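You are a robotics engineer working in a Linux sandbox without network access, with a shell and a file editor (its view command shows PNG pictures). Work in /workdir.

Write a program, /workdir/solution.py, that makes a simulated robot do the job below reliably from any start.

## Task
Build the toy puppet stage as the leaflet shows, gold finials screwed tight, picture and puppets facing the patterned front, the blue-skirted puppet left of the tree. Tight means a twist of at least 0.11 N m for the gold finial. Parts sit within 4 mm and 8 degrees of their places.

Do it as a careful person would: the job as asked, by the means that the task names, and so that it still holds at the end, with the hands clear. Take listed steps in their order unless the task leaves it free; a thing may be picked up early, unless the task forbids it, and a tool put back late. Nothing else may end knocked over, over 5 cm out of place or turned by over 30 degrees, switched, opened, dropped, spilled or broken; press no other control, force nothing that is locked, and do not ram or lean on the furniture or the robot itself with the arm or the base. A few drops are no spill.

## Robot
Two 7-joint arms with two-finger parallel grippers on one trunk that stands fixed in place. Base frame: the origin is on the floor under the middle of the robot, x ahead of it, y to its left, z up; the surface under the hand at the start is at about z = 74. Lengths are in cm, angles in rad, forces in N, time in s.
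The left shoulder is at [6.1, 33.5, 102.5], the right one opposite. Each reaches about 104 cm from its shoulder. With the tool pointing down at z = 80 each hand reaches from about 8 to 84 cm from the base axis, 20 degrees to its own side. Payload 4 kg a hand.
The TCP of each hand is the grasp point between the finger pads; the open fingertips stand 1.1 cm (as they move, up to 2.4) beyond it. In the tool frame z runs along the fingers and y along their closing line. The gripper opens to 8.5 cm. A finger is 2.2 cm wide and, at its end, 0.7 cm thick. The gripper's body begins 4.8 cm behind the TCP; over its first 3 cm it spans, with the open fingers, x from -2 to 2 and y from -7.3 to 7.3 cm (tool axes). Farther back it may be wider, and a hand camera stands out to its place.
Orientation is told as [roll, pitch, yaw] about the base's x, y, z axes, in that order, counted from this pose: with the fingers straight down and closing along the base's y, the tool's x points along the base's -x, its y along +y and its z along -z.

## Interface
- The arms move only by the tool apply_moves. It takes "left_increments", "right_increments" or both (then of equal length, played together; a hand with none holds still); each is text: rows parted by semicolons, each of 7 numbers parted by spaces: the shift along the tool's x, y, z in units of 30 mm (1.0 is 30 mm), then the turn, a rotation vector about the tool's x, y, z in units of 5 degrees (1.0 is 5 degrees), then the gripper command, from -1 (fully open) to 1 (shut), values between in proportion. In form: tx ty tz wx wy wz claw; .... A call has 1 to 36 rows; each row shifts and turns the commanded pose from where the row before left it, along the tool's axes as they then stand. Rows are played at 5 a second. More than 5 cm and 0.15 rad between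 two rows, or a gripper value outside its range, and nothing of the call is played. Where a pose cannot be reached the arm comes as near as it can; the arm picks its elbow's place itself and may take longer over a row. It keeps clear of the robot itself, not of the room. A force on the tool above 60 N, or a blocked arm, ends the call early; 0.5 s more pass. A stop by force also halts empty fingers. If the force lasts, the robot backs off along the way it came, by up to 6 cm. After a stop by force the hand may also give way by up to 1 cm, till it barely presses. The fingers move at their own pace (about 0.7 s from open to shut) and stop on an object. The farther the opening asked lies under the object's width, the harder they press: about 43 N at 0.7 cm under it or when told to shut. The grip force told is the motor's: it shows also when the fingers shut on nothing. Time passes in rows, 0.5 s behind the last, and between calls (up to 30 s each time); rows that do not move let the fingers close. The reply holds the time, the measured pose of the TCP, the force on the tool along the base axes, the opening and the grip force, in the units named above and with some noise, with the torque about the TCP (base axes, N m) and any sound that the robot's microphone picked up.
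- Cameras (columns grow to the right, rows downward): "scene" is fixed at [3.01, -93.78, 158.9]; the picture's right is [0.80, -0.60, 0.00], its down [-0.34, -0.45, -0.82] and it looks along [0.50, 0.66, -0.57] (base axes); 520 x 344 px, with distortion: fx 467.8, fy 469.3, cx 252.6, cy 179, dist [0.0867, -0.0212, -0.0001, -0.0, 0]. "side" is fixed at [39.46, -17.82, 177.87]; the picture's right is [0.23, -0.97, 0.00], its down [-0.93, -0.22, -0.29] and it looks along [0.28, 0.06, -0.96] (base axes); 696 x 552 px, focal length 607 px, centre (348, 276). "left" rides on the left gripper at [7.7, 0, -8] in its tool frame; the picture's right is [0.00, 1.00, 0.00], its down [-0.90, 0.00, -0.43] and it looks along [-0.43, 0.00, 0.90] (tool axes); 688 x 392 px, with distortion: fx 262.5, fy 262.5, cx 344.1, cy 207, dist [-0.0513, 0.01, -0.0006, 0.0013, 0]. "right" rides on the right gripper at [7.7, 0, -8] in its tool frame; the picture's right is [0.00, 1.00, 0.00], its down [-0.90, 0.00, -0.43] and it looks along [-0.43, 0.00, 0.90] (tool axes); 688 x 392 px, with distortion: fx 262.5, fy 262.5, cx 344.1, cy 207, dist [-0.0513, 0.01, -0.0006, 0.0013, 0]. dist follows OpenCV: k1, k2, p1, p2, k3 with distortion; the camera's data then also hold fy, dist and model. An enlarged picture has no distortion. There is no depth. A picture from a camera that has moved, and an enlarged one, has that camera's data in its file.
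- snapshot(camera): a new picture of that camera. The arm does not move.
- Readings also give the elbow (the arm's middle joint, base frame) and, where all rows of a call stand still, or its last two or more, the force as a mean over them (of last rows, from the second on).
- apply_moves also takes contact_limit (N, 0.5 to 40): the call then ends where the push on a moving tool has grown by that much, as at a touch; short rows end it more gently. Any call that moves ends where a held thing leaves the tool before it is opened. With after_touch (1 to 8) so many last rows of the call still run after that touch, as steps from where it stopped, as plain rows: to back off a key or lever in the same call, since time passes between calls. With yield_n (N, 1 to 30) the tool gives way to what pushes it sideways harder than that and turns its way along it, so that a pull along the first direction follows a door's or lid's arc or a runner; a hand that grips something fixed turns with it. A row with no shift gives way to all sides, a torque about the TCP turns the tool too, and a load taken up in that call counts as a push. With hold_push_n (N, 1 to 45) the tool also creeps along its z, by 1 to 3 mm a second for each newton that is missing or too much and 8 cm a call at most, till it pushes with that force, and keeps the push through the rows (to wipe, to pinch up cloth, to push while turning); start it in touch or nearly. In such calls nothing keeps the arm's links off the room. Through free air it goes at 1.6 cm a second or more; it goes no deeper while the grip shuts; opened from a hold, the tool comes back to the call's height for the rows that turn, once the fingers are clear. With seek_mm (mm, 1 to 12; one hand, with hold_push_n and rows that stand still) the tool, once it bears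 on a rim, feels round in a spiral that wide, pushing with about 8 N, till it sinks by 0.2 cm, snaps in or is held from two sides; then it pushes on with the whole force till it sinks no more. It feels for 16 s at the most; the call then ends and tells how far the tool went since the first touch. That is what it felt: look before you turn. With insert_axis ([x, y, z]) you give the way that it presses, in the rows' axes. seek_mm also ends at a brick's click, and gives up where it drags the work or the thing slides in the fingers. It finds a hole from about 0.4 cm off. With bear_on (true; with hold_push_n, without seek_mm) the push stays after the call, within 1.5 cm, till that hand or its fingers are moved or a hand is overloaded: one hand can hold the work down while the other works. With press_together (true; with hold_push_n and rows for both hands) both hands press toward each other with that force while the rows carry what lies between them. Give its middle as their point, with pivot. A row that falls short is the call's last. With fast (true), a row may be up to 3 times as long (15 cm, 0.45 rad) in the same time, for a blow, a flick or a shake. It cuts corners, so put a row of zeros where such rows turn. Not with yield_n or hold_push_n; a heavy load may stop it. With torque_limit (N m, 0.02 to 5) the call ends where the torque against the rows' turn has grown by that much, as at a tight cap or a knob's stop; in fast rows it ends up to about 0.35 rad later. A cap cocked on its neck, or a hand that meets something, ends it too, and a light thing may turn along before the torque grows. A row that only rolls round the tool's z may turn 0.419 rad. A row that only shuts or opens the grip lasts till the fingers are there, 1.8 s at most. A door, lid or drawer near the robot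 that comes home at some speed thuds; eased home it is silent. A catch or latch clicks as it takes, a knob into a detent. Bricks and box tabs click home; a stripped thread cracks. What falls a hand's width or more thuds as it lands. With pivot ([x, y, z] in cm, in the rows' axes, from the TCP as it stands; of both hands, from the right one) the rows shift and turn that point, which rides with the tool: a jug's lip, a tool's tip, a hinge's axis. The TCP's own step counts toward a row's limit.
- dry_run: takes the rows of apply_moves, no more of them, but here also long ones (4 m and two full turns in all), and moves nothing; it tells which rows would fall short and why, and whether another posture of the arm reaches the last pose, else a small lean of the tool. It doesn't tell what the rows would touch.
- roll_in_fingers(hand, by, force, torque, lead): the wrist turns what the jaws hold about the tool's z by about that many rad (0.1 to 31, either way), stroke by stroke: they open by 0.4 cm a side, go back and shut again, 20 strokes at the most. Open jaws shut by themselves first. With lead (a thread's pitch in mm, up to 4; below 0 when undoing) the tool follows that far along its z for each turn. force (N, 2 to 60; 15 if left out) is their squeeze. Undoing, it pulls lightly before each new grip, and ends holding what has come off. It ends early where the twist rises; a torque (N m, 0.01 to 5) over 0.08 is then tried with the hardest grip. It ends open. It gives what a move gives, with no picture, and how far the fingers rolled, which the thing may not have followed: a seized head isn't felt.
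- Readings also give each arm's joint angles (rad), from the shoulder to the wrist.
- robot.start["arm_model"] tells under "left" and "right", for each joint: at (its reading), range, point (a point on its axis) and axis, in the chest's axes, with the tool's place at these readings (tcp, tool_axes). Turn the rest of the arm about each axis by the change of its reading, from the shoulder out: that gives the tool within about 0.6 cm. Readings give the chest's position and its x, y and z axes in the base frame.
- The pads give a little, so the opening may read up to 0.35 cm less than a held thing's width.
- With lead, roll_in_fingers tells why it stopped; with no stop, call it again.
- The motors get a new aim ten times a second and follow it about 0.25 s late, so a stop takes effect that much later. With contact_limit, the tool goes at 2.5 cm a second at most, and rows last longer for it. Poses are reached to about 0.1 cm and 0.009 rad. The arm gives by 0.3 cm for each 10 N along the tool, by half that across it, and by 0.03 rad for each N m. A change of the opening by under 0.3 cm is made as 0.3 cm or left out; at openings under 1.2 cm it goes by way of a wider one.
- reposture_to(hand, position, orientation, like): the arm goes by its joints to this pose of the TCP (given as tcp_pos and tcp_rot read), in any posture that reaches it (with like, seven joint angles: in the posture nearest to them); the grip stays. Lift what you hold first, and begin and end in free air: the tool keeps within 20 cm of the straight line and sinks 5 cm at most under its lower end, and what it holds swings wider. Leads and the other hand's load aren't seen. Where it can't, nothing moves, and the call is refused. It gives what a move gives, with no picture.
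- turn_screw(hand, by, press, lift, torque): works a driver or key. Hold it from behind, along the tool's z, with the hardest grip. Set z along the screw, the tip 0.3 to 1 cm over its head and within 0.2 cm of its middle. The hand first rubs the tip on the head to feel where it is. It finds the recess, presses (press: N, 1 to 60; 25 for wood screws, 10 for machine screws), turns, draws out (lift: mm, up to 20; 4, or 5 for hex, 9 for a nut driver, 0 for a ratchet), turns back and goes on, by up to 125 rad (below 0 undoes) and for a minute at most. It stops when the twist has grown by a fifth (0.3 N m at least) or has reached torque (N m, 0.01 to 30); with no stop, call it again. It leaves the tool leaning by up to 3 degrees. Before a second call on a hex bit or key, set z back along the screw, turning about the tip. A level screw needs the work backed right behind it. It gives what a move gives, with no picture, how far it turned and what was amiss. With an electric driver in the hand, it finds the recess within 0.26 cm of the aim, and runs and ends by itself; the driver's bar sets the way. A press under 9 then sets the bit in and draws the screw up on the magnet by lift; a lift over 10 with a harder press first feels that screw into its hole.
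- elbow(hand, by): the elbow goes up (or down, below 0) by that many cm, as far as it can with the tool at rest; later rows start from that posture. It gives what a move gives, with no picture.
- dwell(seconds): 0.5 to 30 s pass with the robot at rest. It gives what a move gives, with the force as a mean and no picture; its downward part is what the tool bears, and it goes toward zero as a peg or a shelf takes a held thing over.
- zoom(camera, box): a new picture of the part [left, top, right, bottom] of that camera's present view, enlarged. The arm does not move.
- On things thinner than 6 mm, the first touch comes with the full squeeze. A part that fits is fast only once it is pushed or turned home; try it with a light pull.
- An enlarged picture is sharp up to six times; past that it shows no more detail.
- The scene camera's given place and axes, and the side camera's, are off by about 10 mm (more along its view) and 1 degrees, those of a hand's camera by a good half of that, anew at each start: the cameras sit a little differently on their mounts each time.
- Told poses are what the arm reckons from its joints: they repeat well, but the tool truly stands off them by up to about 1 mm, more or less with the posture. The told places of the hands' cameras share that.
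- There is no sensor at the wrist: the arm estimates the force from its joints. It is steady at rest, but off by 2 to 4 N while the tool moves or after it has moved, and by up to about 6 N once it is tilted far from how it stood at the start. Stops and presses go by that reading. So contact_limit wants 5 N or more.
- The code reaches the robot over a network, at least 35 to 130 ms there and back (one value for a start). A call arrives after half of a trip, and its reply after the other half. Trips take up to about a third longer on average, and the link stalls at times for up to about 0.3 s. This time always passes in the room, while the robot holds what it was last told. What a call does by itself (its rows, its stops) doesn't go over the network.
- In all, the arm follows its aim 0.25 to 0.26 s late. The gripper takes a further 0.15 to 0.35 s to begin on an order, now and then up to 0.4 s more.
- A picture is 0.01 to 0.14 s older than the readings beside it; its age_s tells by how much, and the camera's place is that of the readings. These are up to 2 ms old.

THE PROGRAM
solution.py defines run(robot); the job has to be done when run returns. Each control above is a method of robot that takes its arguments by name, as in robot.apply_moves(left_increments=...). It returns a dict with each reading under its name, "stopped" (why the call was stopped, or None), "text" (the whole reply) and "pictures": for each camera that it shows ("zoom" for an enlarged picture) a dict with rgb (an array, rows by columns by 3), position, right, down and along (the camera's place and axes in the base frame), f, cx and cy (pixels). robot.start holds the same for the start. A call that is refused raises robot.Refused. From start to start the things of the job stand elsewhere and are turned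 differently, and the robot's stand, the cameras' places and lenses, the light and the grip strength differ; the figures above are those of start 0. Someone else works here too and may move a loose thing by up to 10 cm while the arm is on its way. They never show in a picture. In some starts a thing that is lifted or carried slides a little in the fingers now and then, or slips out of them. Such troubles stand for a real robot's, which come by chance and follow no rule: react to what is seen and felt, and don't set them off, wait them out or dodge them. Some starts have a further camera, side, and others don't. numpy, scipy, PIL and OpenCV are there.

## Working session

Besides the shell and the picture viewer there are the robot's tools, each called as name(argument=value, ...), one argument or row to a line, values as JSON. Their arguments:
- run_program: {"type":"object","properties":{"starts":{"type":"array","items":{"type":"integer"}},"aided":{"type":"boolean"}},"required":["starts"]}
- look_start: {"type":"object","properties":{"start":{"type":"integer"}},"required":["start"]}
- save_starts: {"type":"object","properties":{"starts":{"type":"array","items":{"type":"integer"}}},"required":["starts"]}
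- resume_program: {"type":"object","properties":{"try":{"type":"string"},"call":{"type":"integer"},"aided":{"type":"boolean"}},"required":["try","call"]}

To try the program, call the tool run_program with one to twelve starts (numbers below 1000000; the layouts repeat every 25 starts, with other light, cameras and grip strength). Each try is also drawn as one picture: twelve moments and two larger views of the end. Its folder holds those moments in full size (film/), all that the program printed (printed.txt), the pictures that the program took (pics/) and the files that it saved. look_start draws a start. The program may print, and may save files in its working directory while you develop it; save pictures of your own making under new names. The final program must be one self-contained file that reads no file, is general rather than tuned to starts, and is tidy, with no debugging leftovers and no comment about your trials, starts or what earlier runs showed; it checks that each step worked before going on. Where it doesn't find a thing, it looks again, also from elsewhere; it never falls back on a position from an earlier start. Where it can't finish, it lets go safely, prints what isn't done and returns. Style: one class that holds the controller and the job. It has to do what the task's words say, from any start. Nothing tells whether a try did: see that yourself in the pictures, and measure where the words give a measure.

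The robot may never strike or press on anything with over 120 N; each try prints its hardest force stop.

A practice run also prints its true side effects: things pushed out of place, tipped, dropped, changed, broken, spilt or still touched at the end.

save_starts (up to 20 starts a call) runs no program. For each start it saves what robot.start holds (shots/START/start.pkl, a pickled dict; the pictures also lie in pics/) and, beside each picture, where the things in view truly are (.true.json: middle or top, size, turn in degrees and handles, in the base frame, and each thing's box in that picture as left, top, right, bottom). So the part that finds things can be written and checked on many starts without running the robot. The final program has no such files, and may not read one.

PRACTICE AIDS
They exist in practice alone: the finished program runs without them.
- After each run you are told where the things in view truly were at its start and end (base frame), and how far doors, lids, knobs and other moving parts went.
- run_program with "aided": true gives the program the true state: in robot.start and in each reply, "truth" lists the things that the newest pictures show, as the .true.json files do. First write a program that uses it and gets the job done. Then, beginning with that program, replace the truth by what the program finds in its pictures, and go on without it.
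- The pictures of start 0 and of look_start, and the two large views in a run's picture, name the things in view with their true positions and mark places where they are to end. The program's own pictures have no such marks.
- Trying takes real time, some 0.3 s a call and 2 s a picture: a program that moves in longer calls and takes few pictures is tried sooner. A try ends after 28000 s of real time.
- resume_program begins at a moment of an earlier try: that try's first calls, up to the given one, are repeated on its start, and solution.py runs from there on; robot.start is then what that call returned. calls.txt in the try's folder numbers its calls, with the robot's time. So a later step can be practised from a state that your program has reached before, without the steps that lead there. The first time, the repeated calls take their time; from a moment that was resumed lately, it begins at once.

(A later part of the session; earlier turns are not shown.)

```bash
cd /workdir && ls work work/src runs | head -100 && wc -l work/src/*.py && cat work/src/f_job.py
```

```text
runs:
003_start0
004_start0
005_start0
006_start0
007_start0
008_start0
009_start0
010_start0
011_start0
012_start0
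013_start0
014_start0
015_start0
016_start1
016_start12
016_start3
016_start7
017_start0
018_start0
019_start0
019_start1
020_start0
021_start0
021_start1
021_start2
021_start3

work:
__pycache__
arm.py
cal0.py
cal_start0.npy
dev.py
devrun.py
ed.py
m.png
m0.txt
m1.png
m1.txt
m2.png
mk.sh
mock.py
mont.py
mount1.pkl
mount12.pkl
mount3.pkl
mount7.pkl
off.py
ov.py
side0.png
side12.png
side18.png
side24.png
side6.png
src
src_020
stage.py
summ.py
summ.txt
t.py
t2.py

work/src:
a_geometry.py
b_kit.py
c_seeing.py
d_arm.py
e_plan.py
f_job.py
  194 work/src/a_geometry.py
  117 work/src/b_kit.py
  321 work/src/c_seeing.py
  179 work/src/d_arm.py
  109 work/src/e_plan.py
  809 work/src/f_job.py
 1729 total
# -------------------------------------------------------------------------------- the job

class StageBuilder:
    """Drives both arms and builds the stage. A step that goes wrong raises RuntimeError."""

    def __init__(self, robot):
        self.robot, self.state = robot, robot.start
        chest = pose(self.state["chest position"], np.transpose(self.state["chest axes"]))
        self.arms = {hand: arm_of(self.state["arm_model"][hand], chest) for hand in HANDS}
        self.jaws = dict.fromkeys(HANDS, WIDEST)
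        self.held = dict.fromkeys(HANDS)
        self.mounts = {hand: np.eye(4) for hand in HANDS}
        self.bias = {hand: np.zeros(3) for hand in HANDS}
        self.lenses, self.grey = {}, {}
        for hand in HANDS:
            picture = self.state["pictures"][hand]
            mount = inv(self.tool(hand)) @ camera_of(picture)
            self.bias[hand] = picture["position"] - place(self.tool(hand), CAMERA_AT)
            self.lenses[hand] = Record(
                mount=pose(CAMERA_AT, mount[:3, :3]), f=picture["f"], cx=picture["cx"],
                cy=picture["cy"], size=np.array(picture["rgb"].shape[1::-1], float))
        self.table = TABLE_Z
        self.room = [self.keep_out(block((30, 150), 150, (0, TABLE_Z + 21)), np.eye(4))]
        self.parts = {name: Record(name=name, kind=kind, seat=seat, supports=supports)
                      for name, kind, seat, supports in STEPS}
        for name in ("leaflet", *PACKINGS):
            self.parts[name] = Record(name=name, kind=name, seat=np.eye(4))
        for part in self.parts.values():
            vars(part).update(form=SHAPES[part.kind], use=HANDLING.get(part.kind), pose=None,
                              base=None, done=False, fit=0.0, seen=0.0,
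                              packings=PACKINGS.get(part.name))

    @staticmethod
    def keep_out(corners, frame):
        return Record(form=shape([piece("black", corners)], 1), pose=frame)

    # ------------------------------------------------------------------------ what is where

    def tool(self, hand):
        rotation = Rotation.from_euler("xyz", self.state[hand + "_tcp_rot"]).as_matrix()
        return pose(self.state[hand + "_tcp_pos"] + self.bias[hand], rotation @ TOOL_DOWN)

    def joints(self, hand):
        return np.array(self.state[hand + "_joint angles"])

    def camera(self, hand):
        return self.tool(hand) @ self.lenses[hand].mount @ self.mounts[hand]

    def known(self, without=None):
        return [part for part in self.parts.values()
                if part.pose is not None and part is not without]

    def group(self, base):
        """A board and the parts that stand in it."""
        return [part for part in self.known() if base.name in (part.name, part.base)]

    def load_balls(self, hand):
        """The hand and what it holds, as balls in the tool frame."""
        opening, part = self.state[hand + "_opening"], self.held[hand]
        balls = [hand_balls(width) for width in {opening, max(opening, self.jaws[hand])}]
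        if part:
            balls.append(np.insert(place(part.in_hand, part.form.skin), 3, 0.1, axis=1))
        return np.vstack(balls)

    def bulk(self, hand):
        """A whole arm with its load, as a few large balls in the base frame."""
        balls = self.load_balls(hand)
        _, spread = np.unique((balls[:, :3] / 4).round(), axis=0, return_index=True)
        balls = np.vstack([balls[balls[:, 3] >= 2], balls[spread] * (1, 1, 1, 0) + (0, 0, 0, 2.5)])
        return np.vstack([carried(balls, self.tool(hand))[0],
                          link_balls(self.arms[hand], self.joints(hand))])

    def robot_balls(self, hand):
        balls = carried(hand_balls(self.state[hand + "_opening"]), self.tool(hand))[0]
        return np.vstack([balls, link_balls(self.arms[hand], self.joints(hand))])

    # ------------------------------------------------------------------------------- moving

    def call(self, control, **arguments):
        self.state = reply = {**self.state, **getattr(self.robot, control)(**arguments)}
        for hand, part in self.held.items():
            if part and reply[hand + "_opening"] < 0.5 * part.grip.width:
                self.held[hand], part.pose = None, None
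                raise RuntimeError(f"the {part.name} slipped out of the fingers")
            if part:
                part.pose = self.tool(hand) @ part.in_hand
        return reply

    def play(self, hand, poses, **limits):
        """Takes a hand through poses, one a row. Tells whether nothing stopped it."""
        claw = np.clip(1 - 2 * self.jaws[hand] / WIDEST, -1, 1)
        steps = [inv(here) @ there for here, there in zip([self.tool(hand), *poses], poses)]
        rows = [" ".join(f"{value:.5f}" for value in (*step[:3, 3] / 3,
                                                      *np.degrees(turn_of(step)) / 5, claw))
                for step in steps + [np.eye(4)]]
        for first in range(0, len(rows), 36):
            increments = {hand + "_increments": ";".join(rows[first:first + 36])}
            if self.call("apply_moves", **increments, **limits)["stopped"]:
                return False
        return True

    def set_jaws(self, hand, opening):
        self.jaws[hand] = opening
        self.play(hand, [])

    def slide(self, hand, goal, step=0.6):
        self.play(hand, line(self.tool(hand), goal, step, step / 12))

    def feel(self, hand, goal, step=0.4):
        """Goes straight and gently toward a pose. Tells whether it got there without a touch."""
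        for _ in range(8):
            before = self.tool(hand)
            if self.play(hand, line(before, goal, step, step / 12), contact_limit=TOUCH):
                return True
            if apart(before, self.tool(hand))[0] < 0.25 + step:
                break
        return False

    def settle(self, hand, goal, point, tolerance=0.025):
        """Nudges the tool until a point that rides with it stands where `goal` puts it."""
        local = place(inv(goal), point)
        for attempt in range(7):
            tool = self.tool(hand)
            error = point - place(tool, local)
            askew = apart(tool, goal)[1] > 0.009 + tolerance / 10 and attempt < 2
            if not askew and norm(error * (1, 1, 0.3)) < tolerance + 0.008 * attempt:
                return
            self.slide(hand, goal if askew else shifted(tool, error), 0.3)

    def ways(self, hand, goal):
        """Paths to a pose, quickest first: more or less raised and drawn back, and turning
        either the short way or as the joints would."""
        arm, start, joints = self.arms[hand], self.tool(hand), self.joints(hand)

        def laid(turning, vias):
            across = [pose(at, frame[:3, :3])
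                      for at, frame in zip(np.linspace(*vias, len(turning)), turning)]
            path = line(start, across[0]) + across + line(across[-1], goal)
            return np.array([start, *(within_reach(arm, tool) for tool in path[:-1]), goal])

        ends = postures(arm, goal)
        ends = ends[np.argsort(norm(ends - joints, axis=1) + 2 * strain(arm, ends))]
        corners, turnings = np.array([start[:3, 3], goal[:3, 3]]), [[start, *line(start, goal)]]
        for end in [*ends[:1], *ends[np.abs(ends - ends[:1])[:, 4:].max(1) > 2.5][:1]]:
            end = follow(arm, end, [goal] * 2)
            if end is not None:
                count = int(max(norm(end[-1] - joints) / 0.07, apart(start, goal)[0] / 1.5)) + 2
                turnings.append([forward(arm, q)[0] for q in np.linspace(joints, end[-1], count)])
        options = []
        for turning in turnings:
            trail = follow(arm, joints, laid(turning, corners))
            if trail is None:
                continue
            angle = apart(np.array(turning[1:]), np.array(turning[:-1]))[1].sum()
            for up, back in itertools.product((0, 4, 9, 15, 23, 32), (0, 7, 15, 26)):
                vias = np.c_[np.minimum(corners[:, 0], max(corners[:, 0].max() - back, 36)),
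                             corners[:, 1], np.maximum(corners[:, 2], corners[:, 2].min() + up)]
                length = norm(vias - corners, axis=1).sum() + norm(vias[1] - vias[0])
                cost = (length + 18 * angle) / 22 + 2 * strain(arm, trail[-1])
                if all(abs(cost - option[0]) > 0.02 for option in options):
                    options.append((cost, turning, vias))
            if strain(arm, trail[-1]) < 1:
                break
        for cost, turning, vias in sorted(options, key=lambda option: option[0]):
            yield cost, laid(turning, vias)

    def route(self, hand, goal, then=(), alone=False, margin=2.0):
        """A clear way to a pose from which the arm can go on through `then`, or None."""
        arm, load, other = self.arms[hand], self.load_balls(hand), self.bulk(OTHER[hand])
        obstacles, setbacks = self.known(self.held[hand]) + self.room, 0
        for cost, path in self.ways(hand, goal):
            balls = carried(load, path)
            gaps = clearance(balls, obstacles)
            if not alone:
                gaps = np.minimum(gaps, ball_gap(balls[:, ::3], other) - 2)
            if gaps[-1] < 0.3 or setbacks > 4:
                return None
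            lengths, angles = apart(path[:-1], path[1:])
            gone = np.r_[0, np.cumsum(lengths + 12 * angles)]
            needed = np.minimum(gaps[0] + gone / 8, gaps[-1] + (gone[-1] - gone) / 8)
            if (gaps < np.minimum(margin, needed - 0.3)).any():
                continue
            setbacks += 1
            trail = follow(arm, self.joints(hand), [*path, *then])
            if trail is None or strain(arm, trail).max() > strain(arm, trail[0]) + 6:
                continue
            links = np.array([link_balls(arm, joints) for joints in [*trail[::3], trail[-1]]])
            link_gaps = ball_gap(links, other)
            if clearance(links, obstacles).min() > margin and (
                    alone or link_gaps.min() > min(3, link_gaps[0] - 0.5)):
                hand_gaps = ball_gap(carried(load[::3], [*path, *then]), other)
                apartness = min(link_gaps.min(), hand_gaps.min())
                return Record(cost=cost + 0.4 * max(12 - apartness, 0), poses=paced(path, gaps),
                              strain=strain(arm, trail[-1]), apartness=apartness)
        return None

    def best_route(self, hand, goals, alone=False, **conditions):
        """The cheapest route to one of several (cost, pose) goals."""
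        arm, start, other = self.arms[hand], self.tool(hand), self.bulk(OTHER[hand])
        least = [cost + np.dot(apart(start, goal), (1, 18)) / 22 for cost, goal in goals]
        best, tried = None, 0
        for k in np.argsort(least):
            if best and (least[k] > best.cost or tried > 7) or tried > 30:
                break
            cost, goal = goals[k]
            end = easiest(arm, goal)
            if end is None or best and least[k] + 2 * strain(arm, end) > best.cost:
                continue
            if alone or ball_gap(link_balls(arm, end), other) > 4:
                route, tried = self.route(hand, goal, alone=alone, **conditions), tried + 1
                if route and (not best or route.cost + cost < best.cost):
                    best, route.cost = route, route.cost + cost
        return best

    def ease(self, hand):
        """Raises an elbow that has drifted out to one side."""
        arm, joints = self.arms[hand], self.joints(hand)
        options = postures(arm, self.tool(hand))
        options = np.vstack([joints, options[np.abs(options - joints).max(1) < 1.8]])
        best = options[strain(arm, options).argmin()]
        rise = forward(arm, best)[1][3, 2] - forward(arm, joints)[1][3, 2]
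        if strain(arm, best) < strain(arm, joints) - 0.3 and rise > 1:
            self.call("elbow", hand=hand, by=float(rise))

    def travel(self, hand, goals, then=(), right_of_way=True):
        """Takes a hand to one of several goals; with the right of way, the other makes room."""
        for margin, afresh in ((2.0, False), (1.2, False), (0.6, True), (0.6, False)):
            if afresh:
                self.unwind(hand, goals)
            self.ease(hand)
            route = right_of_way and self.best_route(hand, goals, True, then=then, margin=margin)
            if route and route.apartness < 6:
                route = self.park(OTHER[hand])
            route = route or self.best_route(hand, goals, then=then, margin=margin)
            if route and (margin < 1 or route.strain < 4) and self.drive(hand, route):
                return
        raise RuntimeError(f"the {hand} hand has no clear way")

    def drive(self, hand, route):
        """Follows a route. Tells whether the arm came to its end."""
        if not self.play(hand, route.poses):
            raise RuntimeError(f"the {hand} hand was held up on its way")
        return np.dot(apart(self.tool(hand), route.poses[-1]), (1, 15)) < 1.5

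    def park(self, hand):
        """Takes a hand up and out to its own side."""
        arm = self.arms[hand]
        wrist = arm.shoulder + (48, 12 * np.sign(arm.shoulder[1]), 34)
        goals = [(6 * tilt, pose(wrist, turn(yaw * Z) @ turn(tilt * X) @ turn(roll * Z) @ TOOL_DOWN)
                  @ pose(arm.hand * Z))
                 for tilt, yaw, roll in np.vstack([grid([0], [0], spaced(3, 0.5)),
                                                   grid([0.7, 1.4], spaced(3, 1), spaced(3, 1))])]
        for margin in (2.0, 1.2, 0.6):
            self.ease(hand)
            route = self.best_route(hand, goals, margin=margin)
            if route and self.drive(hand, route):
                return
        raise RuntimeError(f"the {hand} hand has no clear way back")

    def unwind(self, hand, goals):
        """Parks a hand and there turns the joints into a fresh posture that suits its goal."""
        arm = self.arms[hand]
        ends = (easiest(arm, goal) for _, goal in sorted(goals, key=lambda entry: entry[0]))
        joints = next((end for end in ends if end is not None), None)
        if joints is None:
            raise RuntimeError(f"the {hand} hand cannot reach that far")
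< truncated lines 345-603 >
...)
            return sorted(found)

        def cheapest(hand, grip, stances, ranked, gap):
            best = (np.inf, 0)
            for cost, k in ranked:
                if cost < best[0] - 0.3:
                    best = min(best, (cost + self.stance_cost(hand, part, grip, stances[k][1], gap),
                                      k))
            return best

        for hand, grip in itertools.product(HANDS, use.grips):
            ranks = reachable(hand, grip, picks), reachable(hand, grip, places)
            if all(ranks):
                options.append((grip.cost + ranks[0][0][0] + ranks[1][0][0], hand, grip, ranks))
        best = Record(cost=np.inf)
        for least, hand, grip, ranks in sorted(options, key=lambda option: option[0]):
            if least > best.cost - 0.3:
                break
            place_cost, k = cheapest(hand, grip, places, ranks[1], RELEASE_GAP)
            if place_cost < best.cost:
                pick_cost, j = cheapest(hand, grip, picks, ranks[0], APPROACH_GAP)
                cost = grip.cost + pick_cost + place_cost
                if cost < best.cost:
                    best = Record(cost=cost, hand=hand, grip=grip, spin=spins[k],
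                                  stance=inv(part.pose) @ picks[j][1][0])
        if best.cost == np.inf:
            raise RuntimeError(f"no grip suits the {part.name}")
        return best

    def spot(self, hand, part):
        """Measures a part before the hand that is about to take it."""
        base, before = self.parts[part.base or part.name], place(part.pose, part.form.middle)
        corners = self.corners(part)
        views = [self.photo(hand, np.vstack([corners + 3 * side for side in (X, -X, Y, -Y)]))]
        if part.base:
            views.append(self.photo(hand, self.corners(base)))
            freedoms = [(self.group(base), base.pose, SLIDING), ([part], part.pose, SOCKETED)]
        else:
            part.pose = self.guesses(part, [part.pose], views, 3)[0].pose
            freedoms = [([part], pose(before), SLIDING)]
        fit(freedoms, views, self.known(), (0.8, 0.35, 0.15))
        if min(part.fit, base.fit) < 0.35:
            self.forget(base)
            raise RuntimeError(f"the {part.name} is not where it was")
        if norm(place(part.pose, part.form.middle) - before) > 1.5:
            raise RuntimeError(f"the {part.name} was moved")

    def reach_for(self, hand, part, grip, stance, then=()):
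        """Brings the open fingers round a part, looking twice on the way."""
        def goal():
            return part.pose @ stance @ grip.pose

        self.jaws[hand] = grip.width + 2 * APPROACH_GAP
        far, near = self.approach(hand, goal(), grip)
        self.travel(hand, [(0, far)], [*line(far, near), *line(near, goal()), *then])
        self.spot(hand, part)
        self.slide(hand, self.approach(hand, goal(), grip)[1], 1.2)
        self.spot(hand, part)
        self.slide(hand, self.approach(hand, goal(), grip)[1])
        if not self.feel(hand, goal(), 0.5):
            raise RuntimeError(f"the fingers met something on the way to the {part.name}")
        self.settle(hand, goal(), goal()[:3, 3], 0.06)
        return goal()

    def pick(self, part):
        """Takes a part and lifts it clear. Gives the hand that holds it."""
        plan = self.choose_grip(part)
        hand, grip, lift = plan.hand, plan.grip, self.lift_of(part)
        goal = self.reach_for(hand, part, grip, plan.stance)
        offset = inv(self.tool(hand)) @ goal
        self.set_jaws(hand, 0)
        if abs(self.state[hand + "_opening"] - grip.width) > 0.4:
            self.set_jaws(hand, grip.width + 2 * APPROACH_GAP)
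            raise RuntimeError(f"the fingers did not close on the {part.name}")
        if part.base:
            del self.parts[part.base].packings[0][part.name]
        part.in_hand = nudge(np.r_[offset[:3, 3] * (1, 0, 1), turn_of(offset) * Y]) @ inv(grip.pose)
        self.held[hand], part.grip, part.spin, part.base = part, grip, plan.spin, None
        self.slide(hand, within_reach(self.arms[hand], shifted(self.tool(hand), lift)))
        return hand

    # ------------------------------------------------------------------------------ placing

    def junctions(self, part):
        """For each tip, marks round it and round its mouth."""
        ring = lathe([(0.7, 0)], count=6)
        return [np.vstack([tip + ring + 0.3 * Z, tip + ring + 1.6 * Z, mouth + ring])
                for tip, mouth in zip(place(part.pose, part.use.tips), self.mouths(part))]

    def junction_photos(self, hand, part):
        eye, views = self.camera(hand)[:3, 3], []
        balls = np.vstack([self.robot_balls(side) for side in HANDS])
        lens = Record(pose=self.camera(hand), cover=np.full((392, 688), np.inf),
                      **vars(self.lenses[hand]))
        for marks in self.junctions(part):
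            if pixels(lens, marks)[2].all() and self.visible(hand, eye, marks, balls) > 0.3:
                views.append(self.photo(hand, np.vstack([marks, marks[-6:] - 1.5 * Z])))
        return views

    def measure(self, hand, part, sides, anew=False):
        """Measures a held part against what it goes into.

        The other hand looks from where it is, unless it starts `anew`, and then from further sides.
        """
        observer, floor, tool = OTHER[hand], self.parts["floor"], self.tool(hand)
        views, wholes = self.junction_photos(hand, part), []
        eyes = [view.pose[:3, 3] for view in views[:1]]
        for side in range(anew, sides + 1):
            if side:
                self.watch(observer, self.junctions(part), eyes)
            eyes, corners = [self.camera(observer)[:3, 3]], self.corners(part)
            wholes.append(self.photo(observer, np.vstack([corners + 1.5 * Z, corners - 3 * Z])))
            views += self.junction_photos(observer, part)
        pad = tool @ pose(Z)
        frames = [about(pad[:3, 3], angle * tool[:3, 1]) @ part.pose for angle in spaced(0.3, 0.1)]
        shifts = grid(spaced(2.4, 0.3), [0], spaced(2.4, 0.3)) @ tool[:3, :3].T
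        kept, slid = (trial(part, frame, (pad, PINCHED), wholes, self.known(), (0.6, 0.3))
                      for frame in (part.pose, match(part.form, wholes, frames, shifts, tool[:3, 1])[1]))
        if slid.score > kept.score + 0.15:
            part.pose = slid.pose
        freedoms = [([part], pad, np.multiply(PINCHED, 1 if sides else 0.3)),
                    (self.tidy(floor) if sides else self.group(floor), floor.pose,
                     np.multiply(RESTING, 3 if sides else 1))]
        freedoms += [([item], item.pose, SOCKETED)
                     for item in (self.parts[name] for name in part.supports) if item is not floor]
        fit(freedoms, wholes + views, self.known(), (0.6, 0.3, 0.12) if sides else (0.3, 0.12))
        part.in_hand = inv(tool) @ part.pose
        if part.fit < 0.25:
            raise RuntimeError(f"the {part.name} could not be made out in the fingers")

    def sunk(self, part):
        """How far each tip stands under its mouth; far below zero if it is beside it."""
        offsets = self.mouths(part) - place(part.pose, part.use.tips)
        return np.where(norm(offsets[:, :2], axis=1) < 0.5, offsets[:, 2], -np.inf)

    def poise(self, hand, part, k, offset):
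        """Holds one tip of a part just over its mouth, with a second one higher if not yet in."""
        tips, goal = part.use.tips, part.pose
        if (self.sunk(part) < 0.25).all():
            goal = self.entry(part, part.spin)
            if len(tips) == 2:
                goal = goal @ about(tips[k], -0.8 / np.ptp(tips[:, 1]) * X)
        point = self.mouths(part)[k] + offset
        goal = shifted(goal, point - place(goal, tips[k])) @ inv(part.in_hand)
        rise = (point - place(part.pose, tips[k]))[2]
        if rise > 0.15:
            self.slide(hand, within_reach(self.arms[hand], shifted(self.tool(hand), rise * Z)), 0.3)
        if apart(self.tool(hand), goal)[0] > 1.5:
            hover = self.parts["floor"].pose[:3, :3] @ part.use.hover
            self.slide(hand, shifted(goal, hover - offset), 0.5)
            self.feel(hand, goal)
        return goal, point

    def enter(self, hand, part):
        """Brings each tip of a held part into its mouth, one after the other."""
        for k in range(len(part.use.tips)):
            for attempt, offset in enumerate(TRIAL_OFFSETS):
                if self.sunk(part)[k] > 0.25:
                    break
                if attempt or not k:
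                    self.slide(hand, self.poise(hand, part, k, 0.5 * Z)[0], 0.3)
                    self.measure(hand, part, 1)
                offset = self.parts["floor"].pose[:3, :3] @ offset
                self.settle(hand, *self.poise(hand, part, k, 0.3 * Z + offset))
                self.feel(hand, shifted(self.tool(hand), -0.8 * Z), 0.12)
                self.measure(hand, part, 0)
        if (self.sunk(part) < 0.25).any():
            raise RuntimeError(f"the {part.name} would not go in")

    def lower(self, hand, part):
        """Levels a part that has entered and lowers it home."""
        home = part.use.depth - part.use.short
        for _ in range(3):
            entry = self.entry(part, part.spin)
            sunk = entry[2, 3] - part.pose[2, 3]
            for depth in np.r_[np.arange(sunk + 0.3, home - 1, 4.0), max(home - 0.4, sunk)]:
                self.feel(hand, shifted(entry, -depth * Z) @ inv(part.in_hand), 0.35)
            self.feel(hand, shifted(self.tool(hand), -0.6 * Z), 0.12)
            self.measure(hand, part, 0)
            if self.sunk(part).min() > home - 0.25:
                return
        raise RuntimeError(f"the {part.name} would not go home")

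    def release(self, hand, grip):
        self.held[hand] = None
        self.set_jaws(hand, grip.width + 2 * RELEASE_GAP)
        far, near = self.approach(hand, self.tool(hand), grip)
        self.play(hand, line(self.tool(hand), near, 0.8) + line(near, far))

    def check(self, part, short):
        """Makes sure that a part which has been let go sits in its place, or `short` above it."""
        floor, seat = self.parts["floor"], shifted(part.seat, short * Z)
        part.base, floor.packings[0][part.name] = "floor", seat
        views = [self.photo(side, self.corners(part)) for side in HANDS]
        fit([([part], part.pose, LOOSE), (self.group(floor), floor.pose, RESTING)], views,
            self.known())
        seat = floor.pose @ seat
        if part.use.twins > 2:
            part.pose = part.pose @ pose(rotation=turn(-heading(inv(seat) @ part.pose) * Z))
        offset = norm(place(part.pose, part.form.middle) - place(seat, part.form.middle))
        if part.fit < 0.25 or offset > 0.35 or apart(part.pose, seat)[1] > 0.12:
            raise RuntimeError(f"the {part.name} does not sit in its place")

    # ----------------------------------------------------------------------------- screwing

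    def choose_stroke(self, part):
        """The hand, grip and longest run of stances in which a finial can be turned clockwise."""
        others, options = self.known(part) + self.room, []
        for count in (31, 21, 16, 11, 6):
            for hand, grip, first in itertools.product(HANDS, part.use.grips, np.arange(12) * 0.26):
                stances = np.array([pose(angle * PITCH / (2 * np.pi) * Z, turn((first + angle) * Z))
                                    for angle in -0.14 * np.arange(count)])
                arm, tools = self.arms[hand], part.pose @ stances @ grip.pose
                if norm(wrist_of(arm, tools), axis=1).max() > arm.reach - 1:
                    continue
                joints = easiest(arm, tools[count // 2])
                trails = [] if joints is None else [
                    follow(arm, joints, half) for half in (tools[count // 2::-1], tools[count // 2:])]
                if trails and all(trail is not None for trail in trails):
                    options.append((strain(arm, np.vstack(trails)).max() + grip.cost / 2,
                                    hand, grip, stances))
            for cost, hand, grip, stances in sorted(options, key=lambda option: option[0]):
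                balls = carried(hand_balls(grip.width + 2 * APPROACH_GAP), part.pose @ stances @ grip.pose)
                if cost < 4 and clearance(balls, others).min() > 0.15:
                    return hand, grip, stances
            options.clear()
        raise RuntimeError(f"neither hand can turn the {part.name}")

    def twist(self, hand, point):
        """The torque on the tool at rest, about the upright through a point."""
        reply = self.call("dwell", seconds=0.5)
        lever = (self.tool(hand)[:3, 3] - point) / 100
        return (reply[hand + "_torque"] + np.cross(lever, reply[hand + "_ft_force"]))[2]

    def screw(self, part):
        """Turns a finial down its stud, stroke by stroke, until it bears a firm twist."""
        part.pose = shifted(upright(part.pose), -part.use.short * Z)
        hand, grip, stances = self.choose_stroke(part)
        part.pose = shifted(part.pose, part.use.short * Z)
        low = pose(-part.use.short * Z)
        self.reach_for(hand, part, grip, low @ stances[0], part.pose @ low @ stances @ grip.pose)
        tools = upright(part.pose) @ low @ stances @ grip.pose
        for _ in range(int(2 * THREAD_TURN / (0.14 * len(tools))) + 3):
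            self.set_jaws(hand, grip.width - 0.4)
            if self.state[hand + "_opening"] < grip.width - 0.3:
                raise RuntimeError(f"the {part.name} is not between the fingers")
            turned = self.play(hand, list(tools[1:]), torque_limit=1.7 * TIGHT)
            wound = self.twist(hand, part.pose[:3, 3])
            self.set_jaws(hand, grip.width + 1.0)
            wound -= self.twist(hand, part.pose[:3, 3])
            if wound > 1.35 * TIGHT:
                self.release(hand, grip)
                part.pose = upright(part.pose) @ low
                return self.check(part, 0)
            reached = apart(tools, self.tool(hand))[1].argmin()
            self.play(hand, list(tools[reached::-1]))
        raise RuntimeError(f"the {part.name} does not get tight")

    # ------------------------------------------------------------------------------ the job

    def install(self, part):
        hand = self.pick(part)
        self.travel(hand, [(0, self.hover(part, part.spin) @ inv(part.in_hand))])
        self.measure(hand, part, 1, True)
        self.enter(hand, part)
        self.lower(hand, part)
        self.release(hand, part.grip)
        self.check(part, part.use.short)
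        if part.use.short:
            self.screw(part)
        part.done = True

    def build(self):
        if self.parts["floor"].pose is None:
            self.survey()
        for name, *_ in STEPS:
            if not self.parts[name].done:
                self.install(self.parts[name])
        for hand in HANDS:
            self.park(hand)


def run(robot):
    StageBuilder(robot).build()
```

```bash
cd /workdir && sed -n 235,520p work/src/f_job.py
```

```text
            if route and (margin < 1 or route.strain < 4) and self.drive(hand, route):
                return
        raise RuntimeError(f"the {hand} hand has no clear way")

    def drive(self, hand, route):
        """Follows a route. Tells whether the arm came to its end."""
        if not self.play(hand, route.poses):
            raise RuntimeError(f"the {hand} hand was held up on its way")
        return np.dot(apart(self.tool(hand), route.poses[-1]), (1, 15)) < 1.5

    def park(self, hand):
        """Takes a hand up and out to its own side."""
        arm = self.arms[hand]
        wrist = arm.shoulder + (48, 12 * np.sign(arm.shoulder[1]), 34)
        goals = [(6 * tilt, pose(wrist, turn(yaw * Z) @ turn(tilt * X) @ turn(roll * Z) @ TOOL_DOWN)
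                  @ pose(arm.hand * Z))
                 for tilt, yaw, roll in np.vstack([grid([0], [0], spaced(3, 0.5)),
                                                   grid([0.7, 1.4], spaced(3, 1), spaced(3, 1))])]
        for margin in (2.0, 1.2, 0.6):
            self.ease(hand)
            route = self.best_route(hand, goals, margin=margin)
            if route and self.drive(hand, route):
                return
        raise RuntimeError(f"the {hand} hand has no clear way back")

    def unwind(self, hand, goals):
        """Parks a hand and there turns the joints into a fresh posture that suits its goal."""
        arm = self.arms[hand]
        ends = (easiest(arm, goal) for _, goal in sorted(goals, key=lambda entry: entry[0]))
        joints = next((end for end in ends if end is not None), None)
        if joints is None:
            raise RuntimeError(f"the {hand} hand cannot reach that far")
        self.park(hand)
        joints[:4] = easiest(arm, pose(arm.shoulder + (48, 0, 1), TOOL_DOWN))[:4] * (0, 1, 0, 1)
        tool = forward(arm, joints)[0]
        self.call("reposture_to", hand=hand, position=tool[:3, 3].tolist(), like=joints.tolist(),
                  orientation=Rotation.from_matrix(tool[:3, :3] @ TOOL_DOWN).as_euler("xyz").tolist())

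    # ------------------------------------------------------------------------------ looking

    def photo(self, hand, points=None):
        """An enlarged picture of some points, or of all that a hand's camera sees."""
        lens = self.lenses[hand]
        half = middle = lens.size / 2
        if points is not None:
            view = Record(pose=self.camera(hand), **vars(lens))
            spots = np.clip(np.transpose(project(view, points)[:2]), 0, lens.size)
            half = half * np.clip((np.ptp(spots, axis=0) / lens.size).max() * 1.15 + 0.04, 1 / 6, 1)
            middle = np.clip((spots.min(0) + spots.max(0)) / 2, half, lens.size - half)
        box = np.r_[middle - half, middle + half].tolist()
        picture = self.call("zoom", camera=hand, box=box)["pictures"]["zoom"]
        view = Record(hand=hand, pose=camera_of(picture) @ self.mounts[hand], f=picture["f"],
                      cx=picture["cx"], cy=picture["cy"], maps=None)
        view.cover = robot_cover(view, np.vstack([self.robot_balls(side) for side in HANDS]),
                                 picture["rgb"].shape[:2])
        if hand not in self.grey:
            self.grey[hand] = table_grey(view, picture["rgb"])
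        view.image = np.float32(picture["rgb"] / self.grey[hand])
        return view

    def visible(self, hand, eye, marks, balls):
        """The share of some marks that a hand's camera would see from a place."""
        clear = ball_depth(eye, unit(marks - eye), balls) > norm(marks - eye, axis=1)
        return np.mean(clear & ~blocked(eye, marks, self.known(), 1.3))

    def aimed(self, hand, eye, target, roll):
        """The tool pose that has a target in the clear part of the camera's view."""
        ahead = unit(target - eye)
        right = unit(np.cross(Z, ahead))
        rotation = np.c_[right, np.cross(ahead, right), ahead] @ turn(roll * Z) @ turn(-0.17 * X)
        return pose(eye, rotation) @ inv(self.lenses[hand].mount)

    def watch(self, hand, spots, earlier=(), slope=0.5):
        """Takes a hand to where it sees several sets of marks, across its earlier lines of sight.

        `slope` is the angle at which it had best look down.
        """
        arm, target = self.arms[hand], np.vstack(spots).mean(0)
        self.jaws[hand] = WIDEST
        balls, goals = self.robot_balls(OTHER[hand]), []
        beside = wrist_of(arm, self.tool(OTHER[hand]))[1]
        sights = np.reshape([unit(eye - target) for eye in earlier], (-1, 3))
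        known = np.diag([0.02, 0.02, 0.1]) + len(sights) * np.eye(3) - sights.T @ sights
        row = unit(spots[0].mean(0) - spots[-1].mean(0))
        for azimuth, rise, span in grid(np.arange(24) * np.pi / 12, slope + spaced(0.25, 0.25),
                                        (30, 40, 52)):
            sight = turn(azimuth * Z) @ (np.cos(rise), 0, np.sin(rise))
            eye = target + span * sight
            if norm(eye - arm.shoulder) > arm.reach + 15:
                continue
            tools = np.array([self.aimed(hand, eye, target, roll) for roll in spaced(2.8, 0.7)])
            wrists = wrist_of(arm, tools)
            spans, aside = norm(wrists, axis=1), (wrists[:, 1] - beside) * np.sign(arm.shoulder[1])
            tools = tools[(spans > 34) & (spans < arm.reach - 2) & (aside > 10) & (wrists[:, 0] > 8)]
            seen = len(tools) and min(self.visible(hand, eye, marks, balls) for marks in spots)
            if seen > 0.3:
                doubt = np.trace(inv(known + np.eye(3) - np.outer(sight, sight))[:2, :2])
                cost = (10 * np.sqrt(doubt) * bool(earlier) + 25 * (1 - seen) + span / 6
                        + 4 * abs(rise - slope) + 60 * max(abs(sight @ row) / np.cos(rise) - 0.8, 0))
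                goals += [(cost, tool) for tool in tools]
        if goals:
            balls = carried(hand_balls(WIDEST)[::3], [tool for _, tool in goals])
            gaps = np.minimum(clearance(balls, self.known() + self.room),
                              ball_gap(balls, self.bulk(OTHER[hand])) - 4)
            goals = [goal for goal, gap in zip(goals, gaps) if gap > 3]
        self.travel(hand, goals, right_of_way=False)

    def overlook(self, shift=(0, 0, 0)):
        """Wide pictures from above the table's front edge, one with each hand."""
        for hand, y in zip(HANDS, (15, -35)):
            self.jaws[hand] = WIDEST
            eye = np.add((38, y, self.table + 46), shift)
            self.travel(hand, [(8 * abs(roll), self.aimed(hand, eye, eye + (28, 0, -46), roll))
                               for roll in spaced(0.6, 0.15)], right_of_way=False)
        return [self.photo(hand) for hand in HANDS]

    def corners(self, part):
        return place(part.pose, part.form.corners)

    def guesses(self, part, frames, views, reach):
        """Fitted copies of a resting part, each searched for round a pose; the best first."""
        form, found = part.form, []
        shifts = grid(*[spaced(reach, form.grain)] * 2, [0])
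        for frame in frames:
            turned = [about(place(frame, form.middle), yaw * np.pi / form.turns * Z) @ frame
                      for yaw in spaced(2, 1)]
            frame = match(form, views, turned, shifts, Z)[1]
            found.append(trial(part, frame, (pose(place(frame, form.middle)), SLIDING), views,
                               self.known(), (1.2, 0.6)))
        return sorted(found, key=lambda guess: -guess.score)

    def search(self, part, views):
        """Looks for a part on the free parts of the table. Tells whether it was found."""
        form = part.form
        places = grid(np.arange(40, 96), np.arange(-66, 44), [self.table])
        free = clearance(np.insert(places + Z, 3, 0, axis=1)[:, None], self.known()) > 0.8
        frames = likely_places(form, views, pose(-form.low[:, 2].min() * Z), places[free], 3)
        for guess in self.guesses(part, frames, views, 1.5 + 0.12 * form.radius):
            if guess.score > 1.1:
                part.pose = guess.pose
                group = self.orient(part, views) if part.packings else [part]
                corners = np.vstack([self.corners(item) for item in group])
                fit([(group, pose(place(part.pose, form.middle)), SLIDING)],
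                    [self.photo(view.hand, corners) for view in views], self.known(),
                    (1.0, 0.45, 0.2))
                if np.mean([item.fit for item in group]) > 0.4:
                    return True
                self.forget(part)
        return False

    def forget(self, part):
        for item in self.group(part):
            item.pose = item.base = None

    def find(self, names):
        """Finds parts that stand on the table, from further lookouts if need be."""
        for shift in LOOKOUTS:
            views = self.overlook(shift)
            names = [name for name in names if not self.search(self.parts[name], views)]
            if not names:
                return
        raise RuntimeError("not found: " + ", ".join(names))

    def orient(self, board, views):
        """Decides which way round a board lies and what stands where in it. Gives that group."""
        options = []
        for quarter in range(4):
            frame = board.pose @ pose(rotation=turn(quarter * np.pi / 2 * Z))
            guess, scores = trial(board, frame, (frame, SLIDING), views, self.known(), (1.2, 0.6)), {}
            for packing in board.packings:
                keys = [(name, socket.tobytes()) for name, socket in packing.items()]
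                for (name, socket), key in zip(packing.items(), keys):
                    if key not in scores:
                        form, frame = self.parts[name].form, guess.pose @ socket
                        looks = [template(form, frame, view, guess.pose[2, 3]) for view in views]
                        scores[key] = agreement(views, looks, copies(
                            frame, grid(spaced(1, 0.33), spaced(1, 0.33), [0]))).max()
                options.append((guess.score + 0.02 * guess.pose[0, 0] + sum(map(scores.get, keys)),
                                guess.pose, packing))
        _, board.pose, packing = max(options, key=lambda option: option[0])
        board.packings = [dict(packing)]
        return self.tidy(board)

    def tidy(self, board):
        """Takes a board to lie level, with all its parts straight in it. Gives that group."""
        board.pose = upright(board.pose)
        board.pose[2, 3] = self.table + BOARD_HEIGHT[board.name]
        for name, socket in board.packings[0].items():
            self.parts[name].pose, self.parts[name].base = board.pose @ socket, board.name
        return self.group(board)

    def calibrate(self, floor):
        """Measures how the cameras sit on the hands, from pictures of the floor."""
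        views = [self.photo(hand, self.corners(floor)) for hand in HANDS]
        for hand, side in zip(HANDS, SIDES):
            for offset, roll in (((-14, 12 * side, 36), -1.2 * side),
                                 ((-18, 0, 36), np.pi), ((-28, 16 * side, 34), 1.4 * side)):
                eye = floor.pose[:3, 3] + offset
                self.travel(hand, [(8 * abs(more), self.aimed(hand, eye, floor.pose[:3, 3],
                                                              roll + more))
                                   for more in spaced(0.6, 0.3)])
                views.append(self.photo(hand, self.corners(floor)))
            self.park(hand)
        for reaches in ((1.6, 1.0, 0.5), (0.4, 0.2)):
            fit([([floor], floor.pose, (1, 1, 0.1, 0.001, 0.001, 0.06))], views, [floor], reaches,
                self.mounts)
        if floor.fit < 0.4:
            raise RuntimeError("the cameras could not be measured against the floor")

    def survey(self):
        floor = self.parts["floor"]
        self.find(["floor"])
        self.calibrate(floor)
        self.table = floor.pose[2, 3] - BOARD_HEIGHT["floor"]
        finials = ["right finial", "left finial"]
        self.find(["leaflet", "figure holder", "post holder", "gable", "trunk", *finials])
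        frames = sorted((self.parts[name].pose for name in finials), key=lambda frame: frame[1, 3])
        for name, frame in zip(finials, frames):
            self.parts[name].pose = frame
        foot = pose((*floor.pose[:2, 3], self.table), turn(np.arctan(np.tan(heading(floor.pose))) * Z))
        self.room = [self.keep_out(corners, foot) for corners in (TABLE, *ROOM)]

    # ------------------------------------------------------------------------------ picking

    def mouths(self, part):
        """Where a part's tips go in, by the measured poses of what takes them."""
        supports = [self.parts[name] for name in part.supports]
        return np.array([place(item.pose @ inv(item.seat) @ part.seat, tip + part.use.depth * Z)
                         for item, tip in zip(supports, part.use.tips)])

    def entry(self, part, spin):
        """The pose in which a part's tips just meet their mouths."""
        mouths, tips = self.mouths(part), part.use.tips
        yaw = heading(self.parts["floor"].pose @ part.seat) + spin
        if len(tips) == 2:
            yaw = np.arctan2(*(mouths[0] - mouths[1])[:2] * (-1, 1))
        return pose(mouths.mean(0), turn(yaw * Z)) @ pose(-tips.mean(0))

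    def hover(self, part, spin):
        return shifted(self.entry(part, spin), self.parts["floor"].pose[:3, :3] @ part.use.hover)

    def lift_of(self, part):
        return {None: 1.5, "floor": part.use.depth + 1}.get(part.base, 3.0) * Z

    def approach(self, hand, tool, grip):
        """The poses before a grip: where the hand looks first, and just short of the part."""
        arm = self.arms[hand]
        *farther, near = (within_reach(arm, tool @ pose(-(grip.depth + more) * Z))
                          for more in (6, 3, 1))
        return next((far for far in farther if len(postures(arm, far))), near), near

    def stance_cost(self, hand, part, grip, frames, gap):
        """What it costs to grip a part that stands at the first of some poses and to take it
        through the others; infinite where the arm cannot, or the open hand has no room."""
        arm, tools = self.arms[hand], np.array(frames) @ grip.pose
        far, near = self.approach(hand, tools[0], grip)
        joints = [easiest(arm, tool) for tool in (near, tools[0], tools[-1])]
        if any(posture is None for posture in joints):
            return np.inf
        opened, shut = hand_balls(grip.width + 2 * gap), hand_balls(grip.width)
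        others = self.known(part) + self.room
        path = carried(opened, [far, *line(far, near, 3), *line(near, tools[0], 1)])
        if clearance(path, [Record(form=part.form, pose=frames[0])]).min() < 0.3:
            return np.inf
        room = min(clearance(path, others).min(), clearance(carried(shut, tools), others).min())
        if room < 0.15:
            return np.inf
        return strain(arm, np.array(joints)).max() + 3 * max(1 - room, 0)

    def choose_grip(self, part):
        """The hand and grip that suit both where a part lies and where it goes."""
        use, options = part.use, []
        spins = np.arange(use.twins) * 2 * np.pi / use.twins
        picks = [part.pose @ pose(rotation=turn(spin * Z)) for spin in spins]
        picks = [(3.0 * (use.twins == 2 and k), [frame, shifted(frame, self.lift_of(part))])
                 for k, frame in enumerate(picks)]
        if part.kind == "backdrop" and part.base:
            leaning = part.pose @ pose(rotation=turn(-0.05 * Y))
            picks.append((6.0, [leaning, shifted(leaning, self.lift_of(part))]))
        places = []
        for spin in spins if use.twins > 2 else [0]:
            entry = self.entry(part, spin)
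            places.append((0.0, [shifted(entry, (use.short - use.depth) * Z),
                                 shifted(entry, 0.8 * Z), self.hover(part, spin)]))

        def reachable(hand, grip, stances):
```

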